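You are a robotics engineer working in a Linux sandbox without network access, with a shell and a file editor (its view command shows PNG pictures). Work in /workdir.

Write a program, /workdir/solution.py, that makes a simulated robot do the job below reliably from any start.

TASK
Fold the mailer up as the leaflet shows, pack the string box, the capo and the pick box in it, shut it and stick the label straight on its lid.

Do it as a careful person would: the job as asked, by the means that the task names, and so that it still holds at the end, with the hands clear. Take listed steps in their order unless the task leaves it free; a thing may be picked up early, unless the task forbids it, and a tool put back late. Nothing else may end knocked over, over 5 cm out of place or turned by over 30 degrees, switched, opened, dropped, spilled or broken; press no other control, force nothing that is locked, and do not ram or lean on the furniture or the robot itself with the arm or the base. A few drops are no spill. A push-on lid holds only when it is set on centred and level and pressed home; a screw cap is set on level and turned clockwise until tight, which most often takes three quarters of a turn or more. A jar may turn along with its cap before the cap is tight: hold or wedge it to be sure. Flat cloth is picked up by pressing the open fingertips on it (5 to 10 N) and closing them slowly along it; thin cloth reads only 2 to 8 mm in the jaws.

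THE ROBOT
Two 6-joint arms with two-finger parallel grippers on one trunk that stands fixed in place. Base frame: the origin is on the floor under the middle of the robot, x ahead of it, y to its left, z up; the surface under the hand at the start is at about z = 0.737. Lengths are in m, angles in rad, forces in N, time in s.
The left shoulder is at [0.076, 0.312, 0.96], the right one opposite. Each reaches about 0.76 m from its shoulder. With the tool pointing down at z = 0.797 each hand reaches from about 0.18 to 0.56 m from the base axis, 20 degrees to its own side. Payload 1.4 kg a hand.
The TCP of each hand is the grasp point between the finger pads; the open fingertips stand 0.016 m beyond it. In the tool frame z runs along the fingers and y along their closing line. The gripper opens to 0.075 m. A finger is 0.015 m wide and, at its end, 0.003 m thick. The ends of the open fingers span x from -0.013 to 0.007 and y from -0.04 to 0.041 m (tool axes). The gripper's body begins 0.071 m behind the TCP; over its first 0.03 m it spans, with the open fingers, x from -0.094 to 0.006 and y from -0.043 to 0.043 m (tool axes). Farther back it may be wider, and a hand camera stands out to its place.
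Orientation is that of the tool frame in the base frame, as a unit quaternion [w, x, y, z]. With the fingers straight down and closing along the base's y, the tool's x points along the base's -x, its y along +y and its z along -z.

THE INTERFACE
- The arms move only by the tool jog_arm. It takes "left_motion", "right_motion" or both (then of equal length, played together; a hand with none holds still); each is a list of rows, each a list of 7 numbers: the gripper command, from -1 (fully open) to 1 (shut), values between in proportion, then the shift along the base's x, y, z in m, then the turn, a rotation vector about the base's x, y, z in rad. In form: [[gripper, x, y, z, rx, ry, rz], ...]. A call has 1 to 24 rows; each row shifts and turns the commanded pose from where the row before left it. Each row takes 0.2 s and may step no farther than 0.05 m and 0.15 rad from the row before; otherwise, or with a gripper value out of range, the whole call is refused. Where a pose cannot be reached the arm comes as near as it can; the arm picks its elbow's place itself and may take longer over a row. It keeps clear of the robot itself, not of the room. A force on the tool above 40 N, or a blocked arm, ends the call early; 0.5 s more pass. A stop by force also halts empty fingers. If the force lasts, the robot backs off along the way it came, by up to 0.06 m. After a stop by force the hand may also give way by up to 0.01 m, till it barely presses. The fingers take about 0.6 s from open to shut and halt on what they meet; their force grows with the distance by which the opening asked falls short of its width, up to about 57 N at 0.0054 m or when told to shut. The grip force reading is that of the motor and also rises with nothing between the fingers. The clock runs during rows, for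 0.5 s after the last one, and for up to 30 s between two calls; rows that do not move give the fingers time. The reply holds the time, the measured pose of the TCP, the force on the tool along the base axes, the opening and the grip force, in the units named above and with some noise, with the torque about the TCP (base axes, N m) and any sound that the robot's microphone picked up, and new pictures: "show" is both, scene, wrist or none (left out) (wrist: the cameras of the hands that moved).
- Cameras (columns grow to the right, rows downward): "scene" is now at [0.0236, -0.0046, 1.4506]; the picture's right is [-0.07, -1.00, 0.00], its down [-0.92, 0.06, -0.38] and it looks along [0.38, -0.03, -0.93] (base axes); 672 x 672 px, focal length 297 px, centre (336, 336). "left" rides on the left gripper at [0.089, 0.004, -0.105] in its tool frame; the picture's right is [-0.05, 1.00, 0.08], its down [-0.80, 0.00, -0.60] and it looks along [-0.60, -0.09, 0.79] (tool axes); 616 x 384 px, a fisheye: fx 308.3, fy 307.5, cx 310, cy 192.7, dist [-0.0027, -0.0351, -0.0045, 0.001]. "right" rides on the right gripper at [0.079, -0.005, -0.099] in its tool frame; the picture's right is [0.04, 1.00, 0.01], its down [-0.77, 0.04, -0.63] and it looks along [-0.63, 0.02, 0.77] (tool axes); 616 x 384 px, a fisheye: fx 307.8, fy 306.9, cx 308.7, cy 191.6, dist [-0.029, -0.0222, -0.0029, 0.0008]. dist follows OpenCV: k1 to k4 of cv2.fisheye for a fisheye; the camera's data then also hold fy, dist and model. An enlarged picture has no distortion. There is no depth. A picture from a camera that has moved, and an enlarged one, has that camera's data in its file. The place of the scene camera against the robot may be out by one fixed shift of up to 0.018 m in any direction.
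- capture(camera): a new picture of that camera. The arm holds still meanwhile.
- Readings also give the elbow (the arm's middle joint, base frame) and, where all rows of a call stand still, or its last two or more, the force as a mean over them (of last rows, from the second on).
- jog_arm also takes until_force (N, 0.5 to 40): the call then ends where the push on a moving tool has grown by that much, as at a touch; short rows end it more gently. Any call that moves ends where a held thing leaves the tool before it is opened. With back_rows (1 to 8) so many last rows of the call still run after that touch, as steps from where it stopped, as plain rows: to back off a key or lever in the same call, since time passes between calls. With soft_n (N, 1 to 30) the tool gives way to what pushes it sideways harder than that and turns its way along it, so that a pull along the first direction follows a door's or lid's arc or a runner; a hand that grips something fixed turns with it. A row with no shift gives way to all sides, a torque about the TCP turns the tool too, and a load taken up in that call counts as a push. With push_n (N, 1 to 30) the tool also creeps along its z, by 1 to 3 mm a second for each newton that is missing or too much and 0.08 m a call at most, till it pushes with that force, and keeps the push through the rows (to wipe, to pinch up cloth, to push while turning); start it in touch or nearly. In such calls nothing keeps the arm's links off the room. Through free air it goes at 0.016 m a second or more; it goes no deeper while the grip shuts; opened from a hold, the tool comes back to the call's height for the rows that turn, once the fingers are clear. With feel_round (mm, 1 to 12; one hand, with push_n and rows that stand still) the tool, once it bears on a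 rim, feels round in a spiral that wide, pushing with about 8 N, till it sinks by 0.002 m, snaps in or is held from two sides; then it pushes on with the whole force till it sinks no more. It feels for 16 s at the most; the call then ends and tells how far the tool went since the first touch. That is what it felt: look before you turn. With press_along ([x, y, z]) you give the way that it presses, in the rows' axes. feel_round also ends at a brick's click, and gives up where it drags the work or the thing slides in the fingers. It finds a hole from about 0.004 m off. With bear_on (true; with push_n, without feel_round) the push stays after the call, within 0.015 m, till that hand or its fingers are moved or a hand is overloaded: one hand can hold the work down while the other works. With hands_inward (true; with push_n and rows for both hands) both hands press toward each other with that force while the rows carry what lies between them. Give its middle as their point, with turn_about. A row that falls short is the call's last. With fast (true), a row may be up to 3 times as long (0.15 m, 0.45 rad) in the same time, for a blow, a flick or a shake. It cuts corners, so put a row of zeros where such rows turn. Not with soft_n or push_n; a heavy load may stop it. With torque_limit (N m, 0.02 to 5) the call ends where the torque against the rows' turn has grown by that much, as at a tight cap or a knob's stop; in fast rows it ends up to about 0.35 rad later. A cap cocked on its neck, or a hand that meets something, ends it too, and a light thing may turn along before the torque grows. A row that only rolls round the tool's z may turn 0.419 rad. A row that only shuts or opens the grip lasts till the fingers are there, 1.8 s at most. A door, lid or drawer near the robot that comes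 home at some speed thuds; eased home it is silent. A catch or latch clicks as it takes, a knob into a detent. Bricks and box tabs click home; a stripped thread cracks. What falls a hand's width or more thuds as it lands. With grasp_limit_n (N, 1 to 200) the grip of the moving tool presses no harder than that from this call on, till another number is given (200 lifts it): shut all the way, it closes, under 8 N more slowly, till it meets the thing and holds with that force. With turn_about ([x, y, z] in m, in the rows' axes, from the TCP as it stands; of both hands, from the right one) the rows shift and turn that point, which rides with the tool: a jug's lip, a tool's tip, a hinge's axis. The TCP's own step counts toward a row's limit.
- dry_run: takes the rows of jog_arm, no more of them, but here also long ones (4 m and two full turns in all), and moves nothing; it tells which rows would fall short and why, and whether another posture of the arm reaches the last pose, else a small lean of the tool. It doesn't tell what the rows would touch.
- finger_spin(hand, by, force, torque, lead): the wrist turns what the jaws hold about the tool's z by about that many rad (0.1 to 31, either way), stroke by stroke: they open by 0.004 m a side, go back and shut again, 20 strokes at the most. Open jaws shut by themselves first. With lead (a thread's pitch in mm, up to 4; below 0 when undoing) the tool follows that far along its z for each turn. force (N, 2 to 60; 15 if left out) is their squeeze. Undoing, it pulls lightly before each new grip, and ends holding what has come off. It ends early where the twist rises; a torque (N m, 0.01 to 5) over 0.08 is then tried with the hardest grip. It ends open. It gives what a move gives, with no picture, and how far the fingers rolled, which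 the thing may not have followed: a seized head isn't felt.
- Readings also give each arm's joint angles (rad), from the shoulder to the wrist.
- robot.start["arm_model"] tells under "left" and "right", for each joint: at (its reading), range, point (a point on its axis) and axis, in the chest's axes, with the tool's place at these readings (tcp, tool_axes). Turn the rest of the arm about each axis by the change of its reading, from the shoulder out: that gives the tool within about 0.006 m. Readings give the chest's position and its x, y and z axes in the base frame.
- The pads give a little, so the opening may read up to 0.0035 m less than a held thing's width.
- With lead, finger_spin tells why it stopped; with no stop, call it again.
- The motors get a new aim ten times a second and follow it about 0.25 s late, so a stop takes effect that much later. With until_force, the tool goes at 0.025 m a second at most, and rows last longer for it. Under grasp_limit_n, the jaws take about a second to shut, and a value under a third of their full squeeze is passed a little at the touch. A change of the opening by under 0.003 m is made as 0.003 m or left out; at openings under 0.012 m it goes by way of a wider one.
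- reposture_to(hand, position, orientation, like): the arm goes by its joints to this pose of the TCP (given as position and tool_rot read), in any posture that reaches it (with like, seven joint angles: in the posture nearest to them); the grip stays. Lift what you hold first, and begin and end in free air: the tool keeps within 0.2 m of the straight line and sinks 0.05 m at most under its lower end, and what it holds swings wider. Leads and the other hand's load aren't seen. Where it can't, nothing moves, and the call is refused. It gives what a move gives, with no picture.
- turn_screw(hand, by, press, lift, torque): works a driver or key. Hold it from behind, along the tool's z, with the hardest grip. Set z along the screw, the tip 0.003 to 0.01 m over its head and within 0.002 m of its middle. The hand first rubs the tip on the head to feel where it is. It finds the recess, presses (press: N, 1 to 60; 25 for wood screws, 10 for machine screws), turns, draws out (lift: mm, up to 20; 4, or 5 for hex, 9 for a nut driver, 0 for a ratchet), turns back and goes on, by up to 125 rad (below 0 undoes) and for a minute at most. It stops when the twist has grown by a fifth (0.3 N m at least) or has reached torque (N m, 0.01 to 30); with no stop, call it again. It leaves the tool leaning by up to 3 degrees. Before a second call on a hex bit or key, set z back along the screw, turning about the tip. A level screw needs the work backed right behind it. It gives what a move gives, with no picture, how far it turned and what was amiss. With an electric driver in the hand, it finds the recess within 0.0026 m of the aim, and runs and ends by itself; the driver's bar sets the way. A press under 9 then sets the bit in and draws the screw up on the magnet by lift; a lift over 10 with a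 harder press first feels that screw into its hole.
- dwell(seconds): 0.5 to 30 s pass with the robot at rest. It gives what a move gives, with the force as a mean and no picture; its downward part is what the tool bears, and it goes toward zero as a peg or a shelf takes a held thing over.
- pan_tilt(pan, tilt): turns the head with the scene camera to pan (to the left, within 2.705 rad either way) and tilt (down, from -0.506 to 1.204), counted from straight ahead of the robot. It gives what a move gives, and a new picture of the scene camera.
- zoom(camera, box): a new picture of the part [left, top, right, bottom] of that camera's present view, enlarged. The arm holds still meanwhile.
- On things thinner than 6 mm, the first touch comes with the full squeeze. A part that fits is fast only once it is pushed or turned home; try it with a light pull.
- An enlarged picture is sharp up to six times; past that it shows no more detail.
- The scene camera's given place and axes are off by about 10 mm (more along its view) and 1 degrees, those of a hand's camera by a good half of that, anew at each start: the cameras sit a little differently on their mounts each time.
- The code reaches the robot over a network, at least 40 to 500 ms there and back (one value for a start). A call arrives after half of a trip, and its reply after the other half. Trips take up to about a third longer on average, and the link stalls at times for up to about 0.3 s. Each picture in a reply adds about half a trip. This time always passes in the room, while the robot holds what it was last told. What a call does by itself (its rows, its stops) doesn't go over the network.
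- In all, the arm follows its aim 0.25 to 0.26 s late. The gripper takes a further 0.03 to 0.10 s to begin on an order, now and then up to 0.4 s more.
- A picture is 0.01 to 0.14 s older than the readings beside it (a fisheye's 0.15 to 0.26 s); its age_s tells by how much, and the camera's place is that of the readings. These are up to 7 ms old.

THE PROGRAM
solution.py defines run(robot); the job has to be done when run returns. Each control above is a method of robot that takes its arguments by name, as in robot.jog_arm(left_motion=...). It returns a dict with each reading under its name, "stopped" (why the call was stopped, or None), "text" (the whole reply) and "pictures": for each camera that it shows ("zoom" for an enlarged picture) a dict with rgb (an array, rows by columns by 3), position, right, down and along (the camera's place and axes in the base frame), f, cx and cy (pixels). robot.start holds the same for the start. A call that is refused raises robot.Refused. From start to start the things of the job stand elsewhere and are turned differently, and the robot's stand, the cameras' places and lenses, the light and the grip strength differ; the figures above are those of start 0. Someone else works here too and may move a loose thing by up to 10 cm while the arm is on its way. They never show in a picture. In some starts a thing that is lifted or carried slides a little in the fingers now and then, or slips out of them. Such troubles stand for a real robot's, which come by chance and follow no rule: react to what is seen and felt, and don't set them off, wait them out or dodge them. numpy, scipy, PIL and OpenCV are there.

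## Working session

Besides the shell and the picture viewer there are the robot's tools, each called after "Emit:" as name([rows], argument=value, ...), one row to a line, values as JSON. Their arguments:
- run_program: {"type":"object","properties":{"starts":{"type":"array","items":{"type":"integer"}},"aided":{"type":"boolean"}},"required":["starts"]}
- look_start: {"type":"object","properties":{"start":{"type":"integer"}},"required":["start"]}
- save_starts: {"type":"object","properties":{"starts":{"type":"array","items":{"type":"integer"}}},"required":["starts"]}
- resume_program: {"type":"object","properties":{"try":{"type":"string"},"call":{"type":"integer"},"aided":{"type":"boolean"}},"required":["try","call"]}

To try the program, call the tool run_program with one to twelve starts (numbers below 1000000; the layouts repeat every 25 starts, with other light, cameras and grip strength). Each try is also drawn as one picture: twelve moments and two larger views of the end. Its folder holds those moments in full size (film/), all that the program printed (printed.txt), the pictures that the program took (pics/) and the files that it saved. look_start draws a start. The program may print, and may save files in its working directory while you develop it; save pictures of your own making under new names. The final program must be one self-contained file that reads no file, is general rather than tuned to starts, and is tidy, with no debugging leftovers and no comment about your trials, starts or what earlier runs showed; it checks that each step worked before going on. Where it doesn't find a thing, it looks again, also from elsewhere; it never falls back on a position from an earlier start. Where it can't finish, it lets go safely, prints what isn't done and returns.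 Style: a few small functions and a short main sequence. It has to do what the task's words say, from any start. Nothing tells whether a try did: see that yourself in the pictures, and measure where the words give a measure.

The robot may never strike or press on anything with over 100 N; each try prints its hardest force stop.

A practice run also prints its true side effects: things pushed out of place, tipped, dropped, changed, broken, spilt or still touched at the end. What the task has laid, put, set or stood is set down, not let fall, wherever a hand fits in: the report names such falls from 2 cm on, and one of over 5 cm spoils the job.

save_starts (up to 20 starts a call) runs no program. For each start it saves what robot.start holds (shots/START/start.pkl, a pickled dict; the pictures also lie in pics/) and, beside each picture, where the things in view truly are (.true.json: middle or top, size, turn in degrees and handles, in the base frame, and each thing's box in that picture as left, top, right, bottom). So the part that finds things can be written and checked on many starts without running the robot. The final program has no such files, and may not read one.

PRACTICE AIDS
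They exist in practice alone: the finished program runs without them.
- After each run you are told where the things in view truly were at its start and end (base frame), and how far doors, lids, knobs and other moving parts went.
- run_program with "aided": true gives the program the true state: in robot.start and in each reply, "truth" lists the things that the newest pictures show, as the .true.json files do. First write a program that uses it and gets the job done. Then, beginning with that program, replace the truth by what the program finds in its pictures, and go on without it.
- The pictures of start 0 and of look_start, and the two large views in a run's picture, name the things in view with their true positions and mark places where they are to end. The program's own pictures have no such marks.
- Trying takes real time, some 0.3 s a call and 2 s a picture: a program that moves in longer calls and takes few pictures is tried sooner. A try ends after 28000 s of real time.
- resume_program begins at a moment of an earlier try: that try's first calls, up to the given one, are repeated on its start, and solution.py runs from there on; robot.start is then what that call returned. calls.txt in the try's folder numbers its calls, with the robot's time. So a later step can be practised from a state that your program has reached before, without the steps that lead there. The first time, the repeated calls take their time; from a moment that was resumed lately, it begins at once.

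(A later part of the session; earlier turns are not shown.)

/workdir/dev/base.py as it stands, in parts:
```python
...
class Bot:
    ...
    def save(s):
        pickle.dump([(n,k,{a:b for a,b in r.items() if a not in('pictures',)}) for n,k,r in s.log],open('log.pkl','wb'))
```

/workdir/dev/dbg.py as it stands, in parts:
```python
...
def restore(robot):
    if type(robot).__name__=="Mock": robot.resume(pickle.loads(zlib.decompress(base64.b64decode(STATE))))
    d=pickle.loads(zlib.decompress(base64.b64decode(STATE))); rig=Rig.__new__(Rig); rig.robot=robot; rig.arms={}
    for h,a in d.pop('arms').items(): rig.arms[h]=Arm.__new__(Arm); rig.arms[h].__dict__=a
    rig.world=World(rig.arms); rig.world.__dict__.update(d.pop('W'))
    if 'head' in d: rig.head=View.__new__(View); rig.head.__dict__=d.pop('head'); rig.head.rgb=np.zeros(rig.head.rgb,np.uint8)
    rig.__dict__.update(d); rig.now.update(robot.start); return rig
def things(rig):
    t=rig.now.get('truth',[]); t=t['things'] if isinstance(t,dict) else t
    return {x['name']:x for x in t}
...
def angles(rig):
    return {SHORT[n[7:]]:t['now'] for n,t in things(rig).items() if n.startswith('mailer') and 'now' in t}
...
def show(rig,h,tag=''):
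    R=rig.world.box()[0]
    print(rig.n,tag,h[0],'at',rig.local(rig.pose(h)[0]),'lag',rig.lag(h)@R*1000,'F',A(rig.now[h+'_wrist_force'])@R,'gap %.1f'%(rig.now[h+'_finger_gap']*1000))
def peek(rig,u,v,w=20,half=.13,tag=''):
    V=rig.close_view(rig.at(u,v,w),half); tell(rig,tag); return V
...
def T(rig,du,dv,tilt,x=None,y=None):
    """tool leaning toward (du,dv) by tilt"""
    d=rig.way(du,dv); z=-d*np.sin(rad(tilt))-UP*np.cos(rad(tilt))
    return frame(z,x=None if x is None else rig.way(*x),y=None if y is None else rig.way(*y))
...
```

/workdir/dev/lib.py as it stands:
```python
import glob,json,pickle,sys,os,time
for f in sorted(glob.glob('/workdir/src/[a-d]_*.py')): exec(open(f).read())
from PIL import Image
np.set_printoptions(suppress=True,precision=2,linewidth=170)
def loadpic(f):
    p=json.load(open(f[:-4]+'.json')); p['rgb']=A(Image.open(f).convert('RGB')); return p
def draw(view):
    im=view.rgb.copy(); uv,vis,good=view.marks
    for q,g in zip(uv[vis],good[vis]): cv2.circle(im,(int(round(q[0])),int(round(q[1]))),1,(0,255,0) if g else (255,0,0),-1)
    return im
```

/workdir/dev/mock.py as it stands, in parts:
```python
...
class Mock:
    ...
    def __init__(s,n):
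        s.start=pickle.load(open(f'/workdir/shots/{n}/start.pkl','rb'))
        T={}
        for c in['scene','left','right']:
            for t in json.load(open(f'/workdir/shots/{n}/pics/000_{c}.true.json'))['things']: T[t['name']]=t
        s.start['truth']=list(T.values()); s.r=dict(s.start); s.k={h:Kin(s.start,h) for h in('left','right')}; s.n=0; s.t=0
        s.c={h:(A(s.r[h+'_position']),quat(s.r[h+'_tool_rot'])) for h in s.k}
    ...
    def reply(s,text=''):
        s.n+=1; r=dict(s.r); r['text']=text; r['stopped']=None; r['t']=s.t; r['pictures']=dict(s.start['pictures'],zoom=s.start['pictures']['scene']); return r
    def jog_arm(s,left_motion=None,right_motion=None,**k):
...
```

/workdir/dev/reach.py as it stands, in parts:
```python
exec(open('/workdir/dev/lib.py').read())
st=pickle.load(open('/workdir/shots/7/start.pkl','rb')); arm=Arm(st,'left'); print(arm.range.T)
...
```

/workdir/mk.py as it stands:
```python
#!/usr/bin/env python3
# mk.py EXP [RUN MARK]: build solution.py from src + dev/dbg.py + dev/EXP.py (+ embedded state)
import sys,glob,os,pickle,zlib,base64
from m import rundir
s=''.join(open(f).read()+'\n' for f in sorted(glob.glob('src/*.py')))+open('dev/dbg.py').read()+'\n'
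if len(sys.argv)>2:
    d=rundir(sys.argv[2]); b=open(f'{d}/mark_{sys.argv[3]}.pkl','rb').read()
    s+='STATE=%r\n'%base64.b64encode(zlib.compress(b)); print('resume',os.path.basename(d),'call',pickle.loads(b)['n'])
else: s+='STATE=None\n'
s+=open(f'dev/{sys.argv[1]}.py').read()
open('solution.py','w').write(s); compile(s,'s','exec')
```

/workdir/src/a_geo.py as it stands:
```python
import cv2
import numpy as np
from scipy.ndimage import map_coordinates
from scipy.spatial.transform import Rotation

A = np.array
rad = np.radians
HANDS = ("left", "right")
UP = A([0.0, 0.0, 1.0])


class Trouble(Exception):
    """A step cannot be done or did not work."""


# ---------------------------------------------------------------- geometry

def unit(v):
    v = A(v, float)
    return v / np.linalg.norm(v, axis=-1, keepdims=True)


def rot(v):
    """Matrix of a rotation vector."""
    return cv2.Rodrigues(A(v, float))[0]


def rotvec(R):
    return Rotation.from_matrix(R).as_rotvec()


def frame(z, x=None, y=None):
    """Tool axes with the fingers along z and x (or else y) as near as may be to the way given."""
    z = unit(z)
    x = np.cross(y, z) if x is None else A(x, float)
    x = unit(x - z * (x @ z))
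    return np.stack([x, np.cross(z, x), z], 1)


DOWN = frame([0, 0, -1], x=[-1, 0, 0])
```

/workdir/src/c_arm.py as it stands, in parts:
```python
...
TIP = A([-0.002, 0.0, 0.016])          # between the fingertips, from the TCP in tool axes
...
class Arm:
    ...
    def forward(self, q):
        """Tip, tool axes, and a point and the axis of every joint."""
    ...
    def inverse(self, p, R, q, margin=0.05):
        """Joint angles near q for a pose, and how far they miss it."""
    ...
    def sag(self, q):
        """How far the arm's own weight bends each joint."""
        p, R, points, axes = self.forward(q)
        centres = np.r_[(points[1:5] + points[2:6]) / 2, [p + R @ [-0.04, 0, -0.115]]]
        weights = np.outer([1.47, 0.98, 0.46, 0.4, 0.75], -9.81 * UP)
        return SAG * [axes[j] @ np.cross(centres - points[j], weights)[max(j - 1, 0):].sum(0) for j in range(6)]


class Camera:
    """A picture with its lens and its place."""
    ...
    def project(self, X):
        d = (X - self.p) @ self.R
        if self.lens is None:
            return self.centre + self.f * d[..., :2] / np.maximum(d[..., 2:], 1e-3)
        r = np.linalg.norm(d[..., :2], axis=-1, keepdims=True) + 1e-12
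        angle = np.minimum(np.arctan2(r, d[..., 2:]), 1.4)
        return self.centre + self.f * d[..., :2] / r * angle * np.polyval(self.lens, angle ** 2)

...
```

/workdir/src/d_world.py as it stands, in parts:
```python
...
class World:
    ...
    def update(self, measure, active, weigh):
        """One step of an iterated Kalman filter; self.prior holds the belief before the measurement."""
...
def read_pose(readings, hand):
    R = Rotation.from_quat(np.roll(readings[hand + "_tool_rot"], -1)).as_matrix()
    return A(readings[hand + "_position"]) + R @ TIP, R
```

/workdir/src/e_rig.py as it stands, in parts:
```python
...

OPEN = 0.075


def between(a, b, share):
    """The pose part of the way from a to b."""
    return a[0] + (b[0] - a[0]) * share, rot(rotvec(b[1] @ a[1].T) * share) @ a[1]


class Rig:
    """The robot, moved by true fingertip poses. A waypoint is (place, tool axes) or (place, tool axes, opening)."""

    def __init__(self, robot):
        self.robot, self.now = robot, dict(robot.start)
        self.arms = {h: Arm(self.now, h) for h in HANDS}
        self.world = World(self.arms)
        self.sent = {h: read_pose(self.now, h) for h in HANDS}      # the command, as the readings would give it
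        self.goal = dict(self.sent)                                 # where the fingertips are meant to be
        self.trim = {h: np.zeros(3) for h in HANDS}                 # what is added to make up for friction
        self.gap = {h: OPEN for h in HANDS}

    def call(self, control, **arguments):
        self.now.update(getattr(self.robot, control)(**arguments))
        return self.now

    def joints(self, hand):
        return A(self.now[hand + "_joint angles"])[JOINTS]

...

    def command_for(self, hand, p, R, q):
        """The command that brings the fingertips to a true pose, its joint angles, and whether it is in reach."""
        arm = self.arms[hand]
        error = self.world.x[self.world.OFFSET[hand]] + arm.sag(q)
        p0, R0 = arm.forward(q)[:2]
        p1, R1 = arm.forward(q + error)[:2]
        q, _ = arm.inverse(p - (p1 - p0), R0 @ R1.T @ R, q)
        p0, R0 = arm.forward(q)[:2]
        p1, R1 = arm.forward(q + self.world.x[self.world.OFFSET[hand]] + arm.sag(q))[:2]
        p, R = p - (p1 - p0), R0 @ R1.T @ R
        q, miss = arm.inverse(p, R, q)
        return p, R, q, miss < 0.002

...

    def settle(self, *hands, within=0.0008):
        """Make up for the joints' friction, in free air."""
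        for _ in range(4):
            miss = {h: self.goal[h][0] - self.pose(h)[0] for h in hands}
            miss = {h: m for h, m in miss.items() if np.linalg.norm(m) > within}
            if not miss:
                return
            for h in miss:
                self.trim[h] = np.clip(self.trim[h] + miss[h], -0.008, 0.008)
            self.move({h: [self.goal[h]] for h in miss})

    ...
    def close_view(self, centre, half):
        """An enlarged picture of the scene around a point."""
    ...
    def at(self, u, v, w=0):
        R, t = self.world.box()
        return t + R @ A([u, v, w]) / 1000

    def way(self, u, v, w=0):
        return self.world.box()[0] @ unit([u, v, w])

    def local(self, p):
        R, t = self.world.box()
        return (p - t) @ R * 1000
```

Emit:
resume_program(try="012_start7", call=37, aided=true)

```text
start 7: the program ran to its end; ended at 152 s after 34 calls; force stops 0; side effects: pa mailer back is still touched; picture: runs/016_start7/film.png
truly, at the start (base frame, m): mailer middle [0.344, 0.01, 0.736], turned -88.0 degrees; string box middle [0.407, 0.363, 0.751], turned -87.0 degrees; mailer inside top [0.348, 0.011, 0.738], turned -88.0 degrees; capo middle [0.49, 0.372, 0.751], turned -84.0 degrees; pick box middle [0.57, 0.35, 0.749], turned -112.0 degrees; label middle [0.482, -0.247, 0.81], turned -91.0 degrees; mailer front wall middle [0.255, 0.008, 0.736], turned to 0.0 degrees (shut 90.0, open 0.0); mailer right front ear middle [0.26, -0.114, 0.736], turned to -0.0 degrees (shut 90.0, open 0.0); mailer right outer wall middle [0.348, -0.115, 0.736], turned to 0.0 degrees (shut 90.0, open 0.0); mailer right wall top middle [0.349, -0.146, 0.736], turned to 0.0 degrees (shut 90.0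, open 0.0); mailer left front ear middle [0.253, 0.13, 0.736], turned to -0.0 degrees (shut 90.0, open 0.0); mailer back wall middle [0.433, 0.013, 0.736], turned to -0.0 degrees (shut 90.0, open 0.0); mailer right inner wall middle [0.35, -0.177, 0.736], turned to 0.0 degrees (shut 90.0, open 0.0); mailer left outer wall middle [0.34, 0.136, 0.736], turned to 0.0 degrees (shut 90.0, open 0.0); mailer right back ear middle [0.436, -0.109, 0.736], turned to 0.0 degrees (shut 90.0, open 0.0); black player clock key middle [0.213, 0.826, 0.782], slid to -0.0 (shut 0.0, open 0.003)
truly, at the end (base frame, m): mailer middle [0.348, 0.01, 0.736], turned -88.0 degrees; string box middle [0.407, 0.363, 0.751], turned -87.0 degrees; mailer inside top [0.352, 0.01, 0.738], turned -88.0 degrees; capo middle [0.49, 0.372, 0.751], turned -84.0 degrees; pick box middle [0.57, 0.35, 0.749], turned -112.0 degrees; label middle [0.482, -0.247, 0.81], turned -91.0 degrees; mailer right back ear middle [0.44, -0.109, 0.736], turned to 0.0 degrees (shut 90.0, open 0.0); mailer back wall middle [0.437, 0.013, 0.736], turned to -0.0 degrees (shut 90.0, open 0.0); mailer left back ear middle [0.43, 0.135, 0.736], turned to 0.1 degrees (shut 90.0, open 0.0); mailer right outer wall middle [0.353, -0.116, 0.736], turned to 0.0 degrees (shut 90.0, open 0.0); mailer right lid wing middle [0.53, -0.09, 0.736], turned to 0.0 degrees (shut 90.0, open 0.0); mailer left outer wall middle [0.342, 0.136, 0.736], turned to -0.0 degrees (shut 90.0, open 0.0); mailer lid middle [0.524, 0.017, 0.736], turned to 0.0 degrees (shut 90.0, open 0.0); mailer left lid wing middle [0.521, 0.124, 0.736], turned to 0.0 degrees (shut 90.0, open 0.0); mailer right wall top middle [0.354, -0.147, 0.736], turned to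 -0.0 degrees (shut 90.0, open 0.0); mailer left wall top middle [0.341, 0.167, 0.736], turned to 0.0 degrees (shut 90.0, open 0.0)
truly, parts that move: mailer front wall turns from 90 (shut) to 0 (open) degrees: 0 at the start, 0 to 0 on the way, 0 at the end; mailer right front ear turns from 90 (shut) to 0 (open) degrees: -0 at the start, -0 to -0 on the way, -0 at the end; mailer right outer wall turns from 90 (shut) to 0 (open) degrees: 0 at the start, 0 to 0 on the way, 0 at the end; mailer right wall top turns from 90 (shut) to 0 (open) degrees: 0 at the start, 0 to 0 on the way, -0 at the end; mailer left front ear turns from 90 (shut) to 0 (open) degrees: -0 at the start, -0 to -0 on the way, -0 at the end; mailer back wall turns from 90 (shut) to 0 (open) degrees: -0 at the start, -0 to -0 on the way, -0 at the end; mailer right inner wall turns from 90 (shut) to 0 (open) degrees: 0 at the start, 0 to 0 on the way, -0 at the end; mailer left outer wall turns from 90 (shut) to 0 (open) degrees: 0 at the start, 0 to 0 on the way, -0 at the end
[[-1.  -0.   0. ]
 [-0.   0.6 -0.8]
 [ 0.  -0.8 -0.6]]
41  l at [-141.    84.8   13.7] lag [10.9 -2.9  0.1] F [-5.2  0.6  1.9] gap 30.4
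    42  box [347   9 736] yaw -88 tilt 0 
44 45 l at [-101.1   80.5   36.7] lag [0.9 1.5 2.9] F [ 0.1 -0.  -0.4] gap 49.5
    45 held box [347   9 736] yaw -88 tilt 0 
    47 free box [347   9 736] yaw -88 tilt 0 
48 70 l at [-83.6  82.3  39.1] lag [-0.1 -0.3 -0.9] F [ 0.1 -0.3  1.1] gap 49.5
    49 held box [347   9 736] yaw -88 tilt 0 
    51 free box [347   9 736] yaw -88 tilt 0 
52 90 l at [-71.5  82.8  38.6] lag [ 0.1 -0.9 -2.2] F [-0.9 -0.1  0. ] gap 49.5
    53 held box [347  10 736] yaw -88 tilt 0 
    55 free box [348  10 736] yaw -88 tilt 0 
56 110 l at [-59.6  83.   36.2] lag [ 0.2 -1.  -1.4] F [-0.1 -0.5  0.4] gap 49.5
    57 held box [348  10 736] yaw -88 tilt 0 
    59 free box [348  10 736] yaw -88 tilt 0 
60 130 l at [-48.9  83.4  30.7] lag [ 0.4 -1.4 -1.6] F [-0.7 -0.3  0.2] gap 49.5
    61 held box [348  10 736] yaw -88 tilt 0 
    63 free box [348  10 736] yaw -88 tilt 0 
64 150 l at [-39.5  82.5  22.3] lag [-0.9 -0.5 -2.2] F [-0.7  0.5  1.4] gap 49.5
    65 held box [348  10 736] yaw -88 tilt 0 
    67 free box [348  10 736] yaw -88 tilt 0 
    69 10 s box [348  10 736] yaw -88 tilt 0 
    71 40 s box [348  10 736] yaw -88 tilt 0
```

```bash
cd /workdir && python3 m.py last 700 2 $(ls runs/016_start7/pics | grep zoom.png | head -2 | cut -c1-3)
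```

```text
runs/016_start7 2 (1400, 700)
```

View /tmp/a.png

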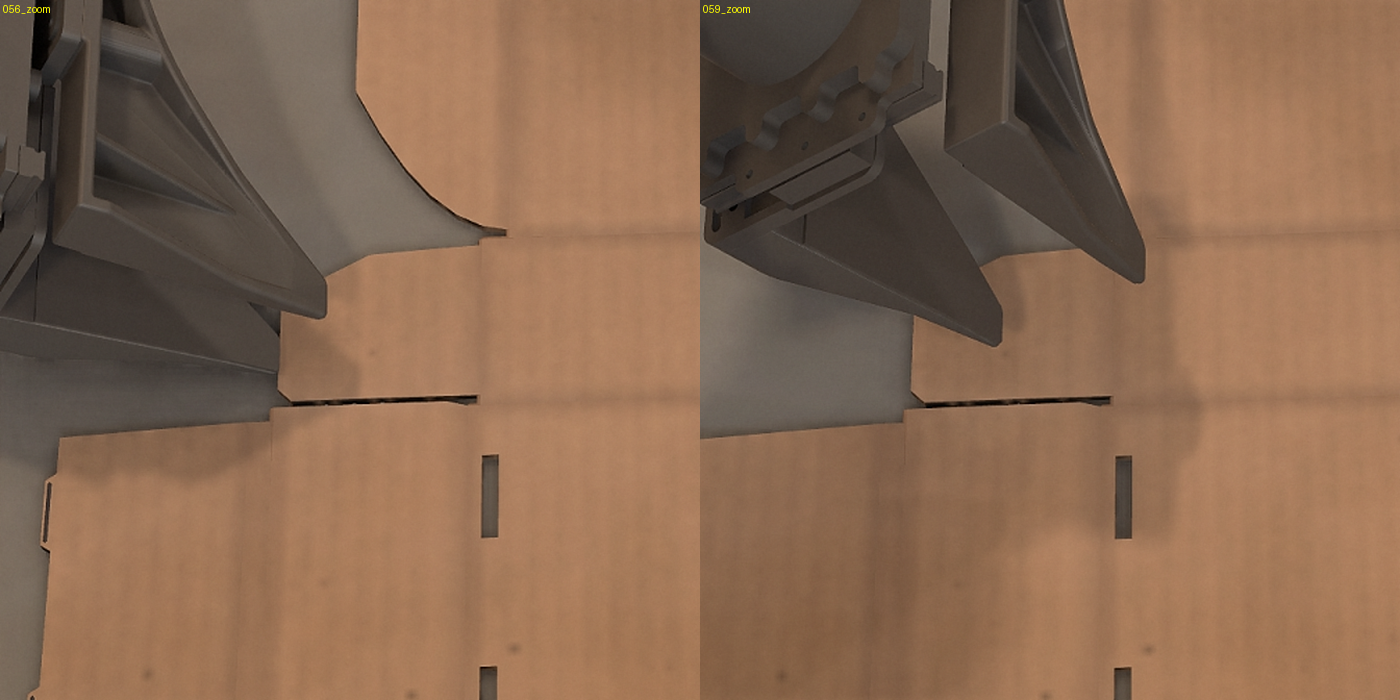

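```bash
cd /workdir && python3 - <<'E'
s=open('src/e_rig.py').read()
s=s.replace('''OPEN = 0.075


def between(a, b, share):
    """The pose part of the way from a to b."""
    return a[0] + (b[0] - a[0]) * share, rot(rotvec(b[1] @ a[1].T) * share) @ a[1]
''','''OPEN = 0.075
STIFFNESS = A([70, 70, 70, 11, 11, 11])     # of the joints, N m per rad


class Pose(NamedTuple):
    """A waypoint: the point between the fingertips, the tool's axes, the opening and the force to press with."""
    p: np.ndarray
    R: np.ndarray
    gap: float = 0.0
    force: np.ndarray = np.zeros(3)

    def toward(self, other, share):
        return Pose(self.p + (other.p - self.p) * share, rot(rotvec(other.R @ self.R.T) * share) @ self.R,
                    other.gap, self.force + (other.force - self.force) * share)

    def moved(self, by=0.0, **changes):
        return self._replace(p=self.p + by, **changes)
''')
s=s.replace('''"""The robot, moved by true fingertip poses. A waypoint is (place, tool axes) or (place, tool axes, opening)."""''','''"""The robot, moved by true fingertip poses."""''')
s=s.replace('''        self.goal = dict(self.sent)                                 # where the fingertips are meant to be
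''','''        self.goal = {h: Pose(*self.sent[h], OPEN) for h in HANDS}   # where the fingertips are meant to be
''').replace('''        self.gap = {h: OPEN for h in HANDS}
''','')
a=s.index("    def command_for"); b=s.index("    def settle")
s=s[:a]+'''    def command_for(self, hand, pose, q):
        """The command that brings the fingertips to a true pose, its joint angles, and whether it is in reach."""
        arm, offset = self.arms[hand], self.world.x[self.world.OFFSET[hand]]
        q, miss = arm.inverse(pose.p, pose.R, q + offset)
        p, _, points, axes = arm.forward(q)
        q = q - offset - arm.sag(q)
        command = q + np.cross(axes, p - points) @ pose.force / STIFFNESS
        inside = (np.abs(command - arm.range.mean(1)) < np.ptp(arm.range, axis=1) / 2 - 0.01).all()
        return *arm.forward(command)[:2], q, miss < 0.002 and inside

    def interpolate(self, ways, step, turn):
        """Cut the hands' ways into steps that they take together."""
        steps, last = {h: [] for h in ways}, self.goal
        for k in range(max(map(len, ways.values()))):
            to = {h: way[min(k, len(way) - 1)] for h, way in ways.items()}
            n = max(max((np.linalg.norm(to[h].p - last[h].p) + 0.002 * np.linalg.norm(to[h].force - last[h].force)) / step,
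                        np.linalg.norm(rotvec(to[h].R @ last[h].R.T)) / turn, 1) for h in ways)
            for h in ways:
                steps[h] += [last[h].toward(to[h], s) for s in np.linspace(0, 1, int(np.ceil(n - 1e-6)) + 1)[1:]]
            last = to
        return steps

    def reaches(self, hand, way):
        q = self.joints(hand)
        for pose in self.interpolate({hand: way}, 0.06, 0.3)[hand]:
            q, fine = self.command_for(hand, pose, q)[2:]
            if not fine:
                return False
        return True

    def move(self, ways, step=0.035, turn=0.13, wait=0, **options):
        """Take the hands along their waypoints. Tells whether they went the whole way."""
        rows, states = {}, {}
        for hand, steps in self.interpolate(ways, step, turn).items():
            q, (p0, R0) = self.joints(hand), self.sent[hand]
            rows[hand], states[hand] = [], []
            for pose in steps + steps[-1:] * wait:
                p1, R1, q, fine = self.command_for(hand, pose.moved(self.trim[hand]), q)
                if not fine:
                    raise Trouble(f"the {hand} hand cannot reach {np.round(pose.p, 3).tolist()}")
                shift, spin = p1 - R1 @ TIP - (p0 - R0 @ TIP), rotvec(R1 @ R0.T)
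                shift, spin = shift / max(1, np.linalg.norm(shift) / 0.0499), spin / max(1, np.linalg.norm(spin) / 0.1499)
                p0, R0 = p0 - R0 @ TIP + shift + rot(spin) @ R0 @ TIP, rot(spin) @ R0
                rows[hand].append([float(n) for n in (1 - 2 * pose.gap / OPEN, *shift, *spin)])
                states[hand].append(((p0, R0), pose))
        for k in range(0, len(rows[hand]), 24):
            self.call("jog_arm", **{h + "_motion": rows[h][k:k + 24] for h in rows}, **options)
            halted = [h for h in rows if self.now["stopped"] or h + " hand out of reach" in self.now["text"]]
            for h in rows:
                self.sent[h], self.goal[h] = states[h][k:k + 24][-1]
            for h in halted:
                self.sent[h], self.trim[h] = read_pose(self.now, h), np.zeros(3)
                self.goal[h] = Pose(*self.pose(h), self.goal[h].gap)
            if halted:
                return False
        return True

    def shift(self, hand, by, **options):
        return self.move({hand: [self.goal[hand].moved(by, force=np.zeros(3))]}, **options)

'''+s[b:]
s=s.replace("self.goal[h][0] - self.pose(h)[0]","self.goal[h].p - self.pose(h)[0]")
open('src/e_rig.py','w').write(s)
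s=open('src/a_geo.py').read()
if 'NamedTuple' not in s: open('src/a_geo.py','w').write("from typing import NamedTuple\n\n"+s)
s=open('dev/dbg.py').read()
s=s.replace("    d['W']=","    d['goal']={h:tuple(g) for h,g in rig.goal.items()}\n    d['W']=").replace("rig.now.update(robot.start); return rig","rig.now.update(robot.start)\n    rig.goal={h:Pose(*g) if len(g)>2 else Pose(*g,OPEN) for h,g in rig.goal.items()}; return rig")
open('dev/dbg.py','w').write(s)
E
cat > dev/x4.py <<'E'
def run(robot):
    rig=restore(robot); at=rig.at; L,R='left','right'; w=rig.world; U=rig.way(1,0)
    RR=T(rig,1,0,15,x=(0,-1,0))
    rig.move({R:[Pose(at(60,0,100),RR),Pose(at(0,50,6),RR)],L:[Pose(at(-215,80,120),DOWN,.03)]})
    rig.move({R:[Pose(at(0,50,2),RR,0,-14*UP)]},step=.008); show(rig,R); peek(rig,-120,60,0,.1)
    for name,u0,v0 in(('inner',213,0),('ear',152,82)):
      for tilt,down in((45,1.5),(45,6),(58,6),(68,1.5),(68,6)):
        RR=T(rig,-1,0,tilt,x=(0,-1,0)); g=.03; off=-RR[:,1]*g/2
        def P(u,w,f=0,d=0): return Pose(at(-u,v0,w)+off,RR,g,f*U-d*UP)
        def S(): return rig.local(rig.pose(L)[0]-off)[[0,2]]
        rig.move({L:[P(u0+8,25),P(u0+4,4)]}); rig.settle(L,within=.0012)
        rig.move({L:[P(u0+4,0,0,down)]},step=.003); out=[S()]
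        for f in(4,8,12):
            rig.move({L:[P(u0-2,0,f,down)]},step=.003); out.append(S())
        rig.close_view(at(-u0,v0),.06); print(rig.n,name,tilt,down,*out,{k:v for k,v in angles(rig).items() if abs(v)>.2},things(rig).get('mailer',{}).get('centre'))
        rig.move({L:[P(u0+10,3),P(u0+8,20),P(u0-8,20),P(u0-8,3,0,4),P(u0-8,20)]},step=.012)
E
./mk.py x4 012 cal;  python3 dev/mock.py 7 | tail -2
```

```text
resume 012_start7 call 37
109 ear 68 6 [-163.4  -27.1] [-148.1  -22.9] [-138.9  -18.5] [-129.9  -14.1] {} [0.344, 0.01, 0.736]
mock calls 73 t 101.19999999999995
```

Emit:
resume_program(try="012_start7", call=37, aided=true)

```text
start 7: the program ran to its end; ended at 187 s after 91 calls; force stops 0; side effects: pa mailer is still touched; picture: runs/017_start7/film.png
truly, at the start (base frame, m): mailer middle [0.344, 0.01, 0.736], turned -88.0 degrees; string box middle [0.407, 0.363, 0.751], turned -87.0 degrees; mailer inside top [0.348, 0.011, 0.738], turned -88.0 degrees; capo middle [0.49, 0.372, 0.751], turned -84.0 degrees; pick box middle [0.57, 0.35, 0.749], turned -112.0 degrees; label middle [0.482, -0.247, 0.81], turned -91.0 degrees; mailer front wall middle [0.255, 0.008, 0.736], turned to 0.0 degrees (shut 90.0, open 0.0); mailer right front ear middle [0.26, -0.114, 0.736], turned to -0.0 degrees (shut 90.0, open 0.0); mailer right outer wall middle [0.348, -0.115, 0.736], turned to 0.0 degrees (shut 90.0, open 0.0); mailer right wall top middle [0.349, -0.146, 0.736], turned to 0.0 degrees (shut 90.0, open 0.0); mailer left front ear middle [0.253, 0.13, 0.736], turned to -0.0 degrees (shut 90.0, open 0.0); mailer back wall middle [0.433, 0.013, 0.736], turned to -0.0 degrees (shut 90.0, open 0.0); mailer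 right inner wall middle [0.35, -0.177, 0.736], turned to 0.0 degrees (shut 90.0, open 0.0); mailer left outer wall middle [0.34, 0.136, 0.736], turned to 0.0 degrees (shut 90.0, open 0.0); mailer right back ear middle [0.436, -0.109, 0.736], turned to 0.0 degrees (shut 90.0, open 0.0); black player clock key middle [0.213, 0.826, 0.782], slid to -0.0 (shut 0.0, open 0.003)
truly, at the end (base frame, m): mailer middle [0.345, 0.001, 0.736], turned -86.0 degrees; string box middle [0.404, 0.365, 0.751], turned -79.0 degrees; mailer inside top [0.349, 0.001, 0.738], turned -86.0 degrees; capo middle [0.49, 0.371, 0.751], turned -84.0 degrees; pick box middle [0.571, 0.35, 0.749], turned -112.0 degrees; label middle [0.482, -0.247, 0.81], turned -91.0 degrees; mailer back wall middle [0.434, 0.007, 0.736], turned to 0.0 degrees (shut 90.0, open 0.0); mailer left back ear middle [0.425, 0.129, 0.737], turned to 0.7 degrees (shut 90.0, open 0.0); mailer left wall top middle [0.335, 0.157, 0.736], turned to 0.0 degrees (shut 90.0, open 0.0); mailer left inner wall middle [0.333, 0.188, 0.736], turned to -0.0 degrees (shut 90.0, open 0.0); mailer left outer wall middle [0.337, 0.127, 0.736], turned to 0.0 degrees (shut 90.0, open 0.0); mailer left lid wing middle [0.516, 0.12, 0.736], turned to 0.0 degrees (shut 90.0, open 0.0); mailer right back ear middle [0.441, -0.115, 0.736], turned to 0.0 degrees (shut 90.0, open 0.0); mailer right outer wall middle [0.354, -0.125, 0.736], turned to 0.0 degrees (shut 90.0, open 0.0); mailer lid middle [0.522, 0.013, 0.736], turned to -0.0 degrees (shut 90.0, open 0.0); mailer front wall middle [0.257, -0.005, 0.736], turned to 0.0 degrees (shut 90.0, open 0.0)
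truly, parts that move: mailer front wall turns from 90 (shut) to 0 (open) degrees: 0 at the start, 0 to 0 on the way, 0 at the end; mailer right front ear turns from 90 (shut) to 0 (open) degrees: -0 at the start, -0 to -0 on the way, -0 at the end; mailer right outer wall turns from 90 (shut) to 0 (open) degrees: 0 at the start, 0 to 0 on the way, 0 at the end; mailer right wall top turns from 90 (shut) to 0 (open) degrees: 0 at the start, 0 to 0 on the way, 0 at the end; mailer left front ear turns from 90 (shut) to 0 (open) degrees: -0 at the start, -0 to -0 on the way, 0 at the end; mailer back wall turns from 90 (shut) to 0 (open) degrees: -0 at the start, -0 to -0 on the way, 0 at the end; mailer right inner wall turns from 90 (shut) to 0 (open) degrees: 0 at the start, 0 to 0 on the way, 0 at the end; mailer left outer wall turns from 90 (shut) to 0 (open) degrees: 0 at the start, 0 to 0.2 on the way, 0 at the end
39  r at [ 6.1 49.8 -0.5] lag [ 27.8 -24.2 -46.3] F [ 0.8  0.5 16.6] gap 0.0
    40  box [344  10 736] yaw -88 tilt 0 
49 inner 45 1.5 [-218.4   -0.4] [-212.    -0.1] [-210.2    0.3] [-201.8    1.6] {} [0.346, 0.001, 0.736]
58 inner 45 6 [-218.8   -1.7] [-216.6   -1.4] [-203.    -0.7] [-202.1   -0.1] {} [0.346, 0.001, 0.736]
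66 inner 58 6 [-218.6   -2.2] [-215.3   -1.1] [-208.5   -0.5] [-202.3    0.1] {} [0.346, 0.001, 0.736]
  ! 73 None ['the left forearm leant on something, up to 4 N']
  ! 74 None ['the left forearm leant on something, up to 4 N']
  ! 76 None ['the left forearm leant on something, up to 5 N']
77 inner 68 1.5 [-217.5    7.4] [-209.1    9.4] [-203.6   11.6] [-198.6   13.5] {} [0.346, 0.001, 0.736]
  ! 78 None ['the left forearm leant on something, up to 7 N']
88 inner 68 6 [-218.8    5.5] [-215.     6.4] [-208.4    8.1] [-201.8    9.6] {} [0.346, 0.001, 0.736]
97 ear 45 1.5 [-157.9   -0.9] [-145.    -0.2] [-143.7    0. ] [-142.3    0.7] {} [0.346, 0.001, 0.736]
105 ear 45 6 [-158.5   -2.6] [-155.5   -1.8] [-144.1   -0.8] [-142.6   -0.2] {} [0.346, 0.001, 0.736]
113 ear 58 6 [-158.1   -2.5] [-155.4   -1.4] [-146.7   -1.3] [-143.   -1.] {'bearL': 0.5} [0.345, 0.001, 0.736]
120 ear 68 1.5 [-156.3   -1. ] [-145.7   -0.2] [-144.1   -0. ] [-142.8    0.1] {'bearL': 0.7} [0.345, 0.001, 0.736]
127 ear 68 6 [-156.9   -2.8] [-154.4   -1.9] [-146.7   -1.5] [-143.    -0.9] {'bearL': 0.7} [0.345, 0.001, 0.736]
```

```bash
cd /workdir && cat > dev/x4.py <<'E'
def run(robot):
    rig=restore(robot); at=rig.at; L,R='left','right'; w=rig.world; U=rig.way(1,0)
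    RR=T(rig,1,0,15,x=(0,-1,0))
    rig.move({R:[Pose(at(60,0,100),RR),Pose(at(0,80,8),RR)],L:[Pose(at(-215,80,120),DOWN,.03)]})
    rig.move({R:[Pose(at(0,80,0),RR),Pose(at(0,80,2),RR,0,-10*UP)]},step=.005); show(rig,R); peek(rig,-120,60,0,.1)
    name,u0,v0='ear',152,82
    for tilt,f in((8,5),(20,5),(35,5)):
        g=.05
        def P(r,a,f=0,d=0,h=0):
            RR=T(rig,-1,0,tilt-min(a,tilt+15),x=(0,-1,0)); e=-U*np.cos(rad(a))+UP*np.sin(rad(a))
            return Pose(at(-95,v0,h)+e*r/1000-RR[:,1]*g/2,RR,g,-f*e-d*UP)
        def S(): p,RR=rig.pose(L); return rig.local(p+RR[:,1]*g/2)[[0,2]]
        rig.move({L:[P(63,0,h=25),P(60,0,h=4)]}); rig.settle(L,within=.0012)
        rig.move({L:[P(60,0,h=-2),P(60,0,d=1.5,h=-1),P(56,0,f,1.5,h=-1)]},step=.003); print(tilt,S())
        for a in(4,10,20,30,45):
            rig.move({L:[P(56,a,f,h=-1)]},step=.003); rig.close_view(at(-120,v0),.07); b=angles(rig).get('bearL'); print('  ',rig.n,a,S(),b)
            if a>=10 and b is not None and b<1: break
        rig.move({L:[P(75,a)]},step=.005); peek(rig,-120,80,0,.07,'free')
        rig.move({L:[P(75,0,h=50),P(45,0,h=50),P(45,0,h=2),P(45,0,d=4,h=2),P(45,0,h=25)]},step=.012)
E
./mk.py x4 012 cal;  python3 dev/mock.py 7 | tail -2
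```

```text
resume 012_start7 call 37
    84 free box [344  10 736] yaw -88 tilt 0 
mock calls 48 t 49.9
```

Emit:
resume_program(try="012_start7", call=37, aided=true)

```text
start 7: the program ran to its end; ended at 125 s after 54 calls; force stops 0; side effects: pa mailer back is still touched; picture: runs/018_start7/film.png
truly, at the start (base frame, m): mailer middle [0.344, 0.01, 0.736], turned -88.0 degrees; string box middle [0.407, 0.363, 0.751], turned -87.0 degrees; mailer inside top [0.348, 0.011, 0.738], turned -88.0 degrees; capo middle [0.49, 0.372, 0.751], turned -84.0 degrees; pick box middle [0.57, 0.35, 0.749], turned -112.0 degrees; label middle [0.482, -0.247, 0.81], turned -91.0 degrees; mailer front wall middle [0.255, 0.008, 0.736], turned to 0.0 degrees (shut 90.0, open 0.0); mailer right front ear middle [0.26, -0.114, 0.736], turned to -0.0 degrees (shut 90.0, open 0.0); mailer right outer wall middle [0.348, -0.115, 0.736], turned to 0.0 degrees (shut 90.0, open 0.0); mailer right wall top middle [0.349, -0.146, 0.736], turned to 0.0 degrees (shut 90.0, open 0.0); mailer left front ear middle [0.253, 0.13, 0.736], turned to -0.0 degrees (shut 90.0, open 0.0); mailer back wall middle [0.433, 0.013, 0.736], turned to -0.0 degrees (shut 90.0, open 0.0); mailer right inner wall middle [0.35, -0.177, 0.736], turned to 0.0 degrees (shut 90.0, open 0.0); mailer left outer wall middle [0.34, 0.136, 0.736], turned to 0.0 degrees (shut 90.0, open 0.0); mailer right back ear middle [0.436, -0.109, 0.736], turned to 0.0 degrees (shut 90.0, open 0.0); black player clock key middle [0.213, 0.826, 0.782], slid to -0.0 (shut 0.0, open 0.003)
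truly, at the end (base frame, m): mailer middle [0.344, 0.01, 0.736], turned -88.0 degrees; string box middle [0.407, 0.363, 0.751], turned -87.0 degrees; mailer inside top [0.348, 0.01, 0.738], turned -88.0 degrees; capo middle [0.49, 0.372, 0.751], turned -84.0 degrees; pick box middle [0.57, 0.35, 0.749], turned -112.0 degrees; label middle [0.482, -0.247, 0.81], turned -91.0 degrees; mailer back wall middle [0.433, 0.013, 0.736], turned to 0.0 degrees (shut 90.0, open 0.0); mailer left back ear middle [0.428, 0.134, 0.742], turned to 12.8 degrees (shut 90.0, open 0.0); mailer left outer wall middle [0.34, 0.136, 0.736], turned to 0.0 degrees (shut 90.0, open 0.0); mailer left wall top middle [0.339, 0.167, 0.736], turned to -0.0 degrees (shut 90.0, open 0.0); mailer lid middle [0.52, 0.016, 0.736], turned to 0.0 degrees (shut 90.0, open 0.0); mailer left inner wall middle [0.338, 0.197, 0.736], turned to -0.0 degrees (shut 90.0, open 0.0); mailer left lid wing middle [0.519, 0.123, 0.736], turned to 0.0 degrees (shut 90.0, open 0.0); mailer right back ear middle [0.436, -0.109, 0.736], turned to 0.0 degrees (shut 90.0, open 0.0); mailer right lid wing middle [0.526, -0.091, 0.736], turned to 0.0 degrees (shut 90.0, open 0.0); mailer right outer wall middle [0.348, -0.116, 0.736], turned to 0.0 degrees (shut 90.0, open 0.0)
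truly, parts that move: mailer front wall turns from 90 (shut) to 0 (open) degrees: 0 at the start, 0 to 0 on the way, 0 at the end; mailer right front ear turns from 90 (shut) to 0 (open) degrees: -0 at the start, -0 to -0 on the way, -0 at the end; mailer right outer wall turns from 90 (shut) to 0 (open) degrees: 0 at the start, 0 to 0 on the way, 0 at the end; mailer right wall top turns from 90 (shut) to 0 (open) degrees: 0 at the start, 0 to 0 on the way, 0 at the end; mailer left front ear turns from 90 (shut) to 0 (open) degrees: -0 at the start, -0 to -0 on the way, -0 at the end; mailer back wall turns from 90 (shut) to 0 (open) degrees: -0 at the start, -0 to -0 on the way, 0 at the end; mailer right inner wall turns from 90 (shut) to 0 (open) degrees: 0 at the start, 0 to 0 on the way, 0 at the end; mailer left outer wall turns from 90 (shut) to 0 (open) degrees: 0 at the start, 0 to 0 on the way, 0 at the end
39  r at [ 2.4 80.5  0.1] lag [ 20.9 -18.4 -37.2] F [ 1.7 -1.2 11.4] gap 0.0
    40  box [344  10 736] yaw -88 tilt 0 
8 [-148.8   -1.5]
   45 4 [-148.6    2.5] 4.0
   47 10 [-148.     6.8] 8.7
   49 20 [-146.8   12.4] 14.5
   51 30 [-146.4   13.2] 15.2
   53 45 [-146.4   13.2] 15.2
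    55 free box [344  10 736] yaw -88 tilt 0 bearL=2
20 [-149.1   -0.7]
   64 4 [-148.5   -0.5] 1.0
   66 10 [-148.4    2. ] 3.7
   68 20 [-147.5    9.2] 11.1
   70 30 [-145.4   16.8] 19.0
   72 45 [-141.2   26.3] 29.5
    74 free box [344  10 736] yaw -88 tilt 0 bearL=10
35 [-138.6   -0.4]
   80 4 [-132.3    0.9] 20.4
   82 10 [-131.1    4.6] 26.7
   84 20 [-131.     8.3] 34.0
   86 30 [-125.4   17.7] 48.2
   88 45 [-120.1   24.4] 62.7
    90 free box [344  10 736] yaw -88 tilt 0 bearL=29
```

```bash
cd /workdir && cat > dev/x4.py <<'E'
def run(robot):
    rig=restore(robot); at=rig.at; L,R='left','right'; w=rig.world; U=rig.way(1,0)
    RR=T(rig,1,0,25,x=(0,-1,0))
    rig.move({R:[Pose(at(60,0,100),RR),Pose(at(50,80,8),RR)],L:[Pose(at(-215,80,120),DOWN,.03)]})
    rig.move({R:[Pose(at(50,80,0),RR),Pose(at(50,80,2),RR,0,-8*UP)]},step=.005); show(rig,R)
    v0=82; tilt=20; f=5; g=.05
    def P(r,a,f=0,d=0,h=0,t=None,g=.05):
        RR=T(rig,-1,0,tilt-min(a,tilt-2) if t is None else t,x=(0,-1,0)); e=-U*np.cos(rad(a))+UP*np.sin(rad(a))
        return Pose(at(-95,v0,h)+e*r/1000-RR[:,1]*g/2,RR,g,-f*e-d*UP)
    rig.move({L:[P(63,0,h=25),P(60,0,h=4)]}); rig.settle(L,within=.0012)
    rig.move({L:[P(60,0,h=-2),P(60,0,d=1.5,h=-1),P(56,0,f,1.5,h=-1)]+[P(56,a,f,h=-1) for a in(10,20,30,45)]},step=.003); peek(rig,-120,80,0,.07,'held')
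    rig.move({L:[P(75,45),P(70,2,t=35,g=.0)]},step=.01); peek(rig,-120,80,0,.07,'free')
    def F(a,r=40):
        t=max(min(65-a,40),-15); RR=T(rig,-1,0,t,x=(0,-1,0)); e=-U*np.cos(rad(a))+UP*np.sin(rad(a)); n=U*np.sin(rad(a))+UP*np.cos(rad(a))
        return Pose(at(-95,v0,1.4)+e*r/1000-n*.004,RR,0)
    last=10
    for a in(60,90,120,150,178):
        rig.move({L:[F(b) for b in np.linspace(last,a,7)]},step=.01,wait=1); show(rig,L,a); peek(rig,-100,80,20,.08,'held')
        if a==90: rig.call('dwell',seconds=20); peek(rig,-100,80,20,.08,'held 20 s')
        last=a*.35
        rig.move({L:[F(b) for b in np.linspace(a,last,7)]},wait=1); peek(rig,-100,80,20,.08,'free')
    rig.call('dwell',seconds=10); peek(rig,-100,80,20,.08,'10 s')
    rig.call('dwell',seconds=30); peek(rig,-100,80,20,.08,'40 s')
    rig.call('dwell',seconds=30); rig.call('dwell',seconds=30); peek(rig,-100,80,20,.08,'100 s')
E
./mk.py x4 012 cal;  python3 dev/mock.py 7 | tail -2
```

```text
resume 012_start7 call 37
    74 100 s box [344  10 736] yaw -88 tilt 0 
mock calls 37 t 45.40000000000001
```

Emit:
resume_program(try="012_start7", call=37, aided=true)

```text
start 7: the program ran to its end; ended at 235 s after 38 calls; force stops 0; side effects: pa mailer back is still touched; pa mailer left back ear is still touched; picture: runs/019_start7/film.png
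truly, at the start (base frame, m): mailer middle [0.344, 0.01, 0.736], turned -88.0 degrees; string box middle [0.407, 0.363, 0.751], turned -87.0 degrees; mailer inside top [0.348, 0.011, 0.738], turned -88.0 degrees; capo middle [0.49, 0.372, 0.751], turned -84.0 degrees; pick box middle [0.57, 0.35, 0.749], turned -112.0 degrees; label middle [0.482, -0.247, 0.81], turned -91.0 degrees; mailer front wall middle [0.255, 0.008, 0.736], turned to 0.0 degrees (shut 90.0, open 0.0); mailer right front ear middle [0.26, -0.114, 0.736], turned to -0.0 degrees (shut 90.0, open 0.0); mailer right outer wall middle [0.348, -0.115, 0.736], turned to 0.0 degrees (shut 90.0, open 0.0); mailer right wall top middle [0.349, -0.146, 0.736], turned to 0.0 degrees (shut 90.0, open 0.0); mailer left front ear middle [0.253, 0.13, 0.736], turned to -0.0 degrees (shut 90.0, open 0.0); mailer back wall middle [0.433, 0.013, 0.736], turned to -0.0 degrees (shut 90.0, open 0.0); mailer right inner wall middle [0.35, -0.177, 0.736], turned to 0.0 degrees (shut 90.0, open 0.0); mailer left outer wall middle [0.34, 0.136, 0.736], turned to 0.0 degrees (shut 90.0, open 0.0); mailer right back ear middle [0.436, -0.109, 0.736], turned to 0.0 degrees (shut 90.0, open 0.0); black player clock key middle [0.213, 0.826, 0.782], slid to -0.0 (shut 0.0, open 0.003)
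truly, at the end (base frame, m): mailer middle [0.344, 0.009, 0.736], turned -88.0 degrees; string box middle [0.407, 0.363, 0.751], turned -87.0 degrees; mailer inside top [0.348, 0.009, 0.738], turned -88.0 degrees; capo middle [0.49, 0.372, 0.751], turned -84.0 degrees; pick box middle [0.57, 0.35, 0.749], turned -112.0 degrees; label middle [0.482, -0.247, 0.81], turned -91.0 degrees; mailer left back ear middle [0.43, 0.081, 0.745], turned to 160.5 degrees (shut 90.0, open 0.0); mailer back wall middle [0.433, 0.012, 0.736], turned to -0.0 degrees (shut 90.0, open 0.0); mailer right back ear middle [0.436, -0.11, 0.736], turned to 0.0 degrees (shut 90.0, open 0.0); mailer right outer wall middle [0.348, -0.117, 0.736], turned to 0.0 degrees (shut 90.0, open 0.0); mailer left outer wall middle [0.34, 0.135, 0.736], turned to -0.0 degrees (shut 90.0, open 0.0); mailer right lid wing middle [0.526, -0.092, 0.736], turned to 0.0 degrees (shut 90.0, open 0.0); mailer left lid wing middle [0.519, 0.122, 0.736], turned to 0.0 degrees (shut 90.0, open 0.0); mailer lid middle [0.521, 0.015, 0.736], turned to 0.0 degrees (shut 90.0, open 0.0); mailer right wall top middle [0.349, -0.148, 0.736], turned to -0.0 degrees (shut 90.0, open 0.0); mailer left wall top middle [0.339, 0.166, 0.736], turned to -0.0 degrees (shut 90.0, open 0.0)
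truly, parts that move: mailer front wall turns from 90 (shut) to 0 (open) degrees: 0 at the start, 0 to 0 on the way, 0 at the end; mailer right front ear turns from 90 (shut) to 0 (open) degrees: -0 at the start, -0 to -0 on the way, -0 at the end; mailer right outer wall turns from 90 (shut) to 0 (open) degrees: 0 at the start, 0 to 0 on the way, 0 at the end; mailer right wall top turns from 90 (shut) to 0 (open) degrees: 0 at the start, 0 to 0 on the way, -0 at the end; mailer left front ear turns from 90 (shut) to 0 (open) degrees: -0 at the start, -0 to -0 on the way, -0 at the end; mailer back wall turns from 90 (shut) to 0 (open) degrees: -0 at the start, -0 to -0 on the way, -0 at the end; mailer right inner wall turns from 90 (shut) to 0 (open) degrees: 0 at the start, 0 to 0 on the way, -0 at the end; mailer left outer wall turns from 90 (shut) to 0 (open) degrees: 0 at the start, 0 to 0 on the way, -0 at the end
39  r at [52.2 79.5  0.4] lag [ 16.2 -14.7 -28.3] F [0.7 0.5 8.7] gap 0.0
    44 held box [344  10 736] yaw -88 tilt 0 bearL=30
    46 free box [344  10 736] yaw -88 tilt 0 bearL=10
47 60 l at [-134.3   81.6   35.7] lag [17.8 -0.5 -3.3] F [-4.2 -0.6  3.3] gap 0.0
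    48 held box [344   9 736] yaw -88 tilt 0 bearL=47
    50 free box [344   9 736] yaw -88 tilt 0 bearL=14
51 90 l at [-110.4   81.5   50.8] lag [ 13.4  -0.3 -11.2] F [-1.6 -0.4  3.6] gap 0.0
    52 held box [344   9 736] yaw -88 tilt 0 bearL=76
    54 held 20 s box [344   9 736] yaw -88 tilt 0 bearL=76
    56 free box [344   9 736] yaw -88 tilt 0 bearL=42
57 120 l at [-81.2  79.9  37.9] lag [ 4.7  1.3 -1.8] F [-0.8 -0.6 -0.2] gap 0.0
    58 held box [344   9 736] yaw -88 tilt 0 bearL=113
    60 free box [344   9 736] yaw -88 tilt 0 bearL=58
61 150 l at [-64.8  80.7  25.8] lag [ 4.3  0.4 -2.9] F [-0.7 -1.   0.2] gap 0.0
    62 held box [344   9 736] yaw -88 tilt 0 bearL=141
    64 free box [344   9 736] yaw -88 tilt 0 bearL=73
  ! 65 None ['left hand out of reach, approached as far as the arm can: row 14 (row 14: the arm would meet the other arm; short by 0.006 m and 0.0 rad)']
65 178 l at [-57.4  82.   15.1] lag [0. 0. 0.] F [0.3 1.8 0.5] gap 0.0
    66 held box [344   9 736] yaw -88 tilt 0 bearL=160
  ! 67 None ['left hand out of reach, approached as far as the arm can: row 1 (row 1: the arm would meet the other arm; short by 0.008 m and 0.0 rad)']
    68 free box [344   9 736] yaw -88 tilt 0 bearL=160
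    70 10 s box [344   9 736] yaw -88 tilt 0 bearL=160
    72 40 s box [344   9 736] yaw -88 tilt 0 bearL=160
    75 100 s box [344   9 736] yaw -88 tilt 0 bearL=160
```

```bash
cd /workdir && cat > dev/top.py <<'E'
exec(open('/workdir/dev/lib.py').read())
tiles=[]
for n in eval(sys.argv[1]):
    st=pickle.load(open(f'shots/{n}/start.pkl','rb')); T={}
    for c in['scene','left','right']:
        for t in json.load(open(f'shots/{n}/pics/000_{c}.true.json'))['things']: T[t['name']]=t
    f=f'runs/006_start{n}/pics/002_scene.png'
    cam=Camera(loadpic(f) if os.path.exists(f) else st['pictures']['scene']); z=T['mailer']['centre'][2] if 'mailer' in T else .74
    s=float(sys.argv[2]); xs=np.arange(1.0,.15,-s); ys=np.arange(.75,-.65,-s)
    X=np.stack([*np.meshgrid(xs,ys,indexing='ij'),np.full((len(xs),len(ys)),z)],-1); uv=cam.project(X).astype(np.float32)
    im=cv2.remap(cam.rgb,uv[...,0],uv[...,1],cv2.INTER_LINEAR); px=lambda p:(int((.75-p[1])/s),int((1-p[0])/s))
    for x in(.3,.5,.7): cv2.line(im,px((x,.75)),px((x,-.65)),(0,255,255),1)
    for y in(-.3,0,.3): cv2.line(im,px((1,y)),px((.15,y)),(0,255,255),1)
    if 'label' in T:
        t=T['label']; R=rot([0,0,rad(t['yaw'])]); c=A(t['centre'])+R@[0,.038,0]
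        cv2.polylines(im,[A([px(c+R@[a*.06,b*.059,0]) for a,b in((1,1),(1,-1),(-1,-1),(-1,1))])],True,(255,0,0),1)
    cv2.putText(im,str(n),(3,18),0,.7,(255,255,0),2); tiles.append(im)
c=int(sys.argv[3])
while len(tiles)%c: tiles.append(tiles[0]*0)
Image.fromarray(np.vstack([np.hstack(tiles[i:i+c]) for i in range(0,len(tiles),c)])).save('/tmp/a.png')
E
python3 dev/top.py "range(25)" .0036 5
```

```text
(no output)
```

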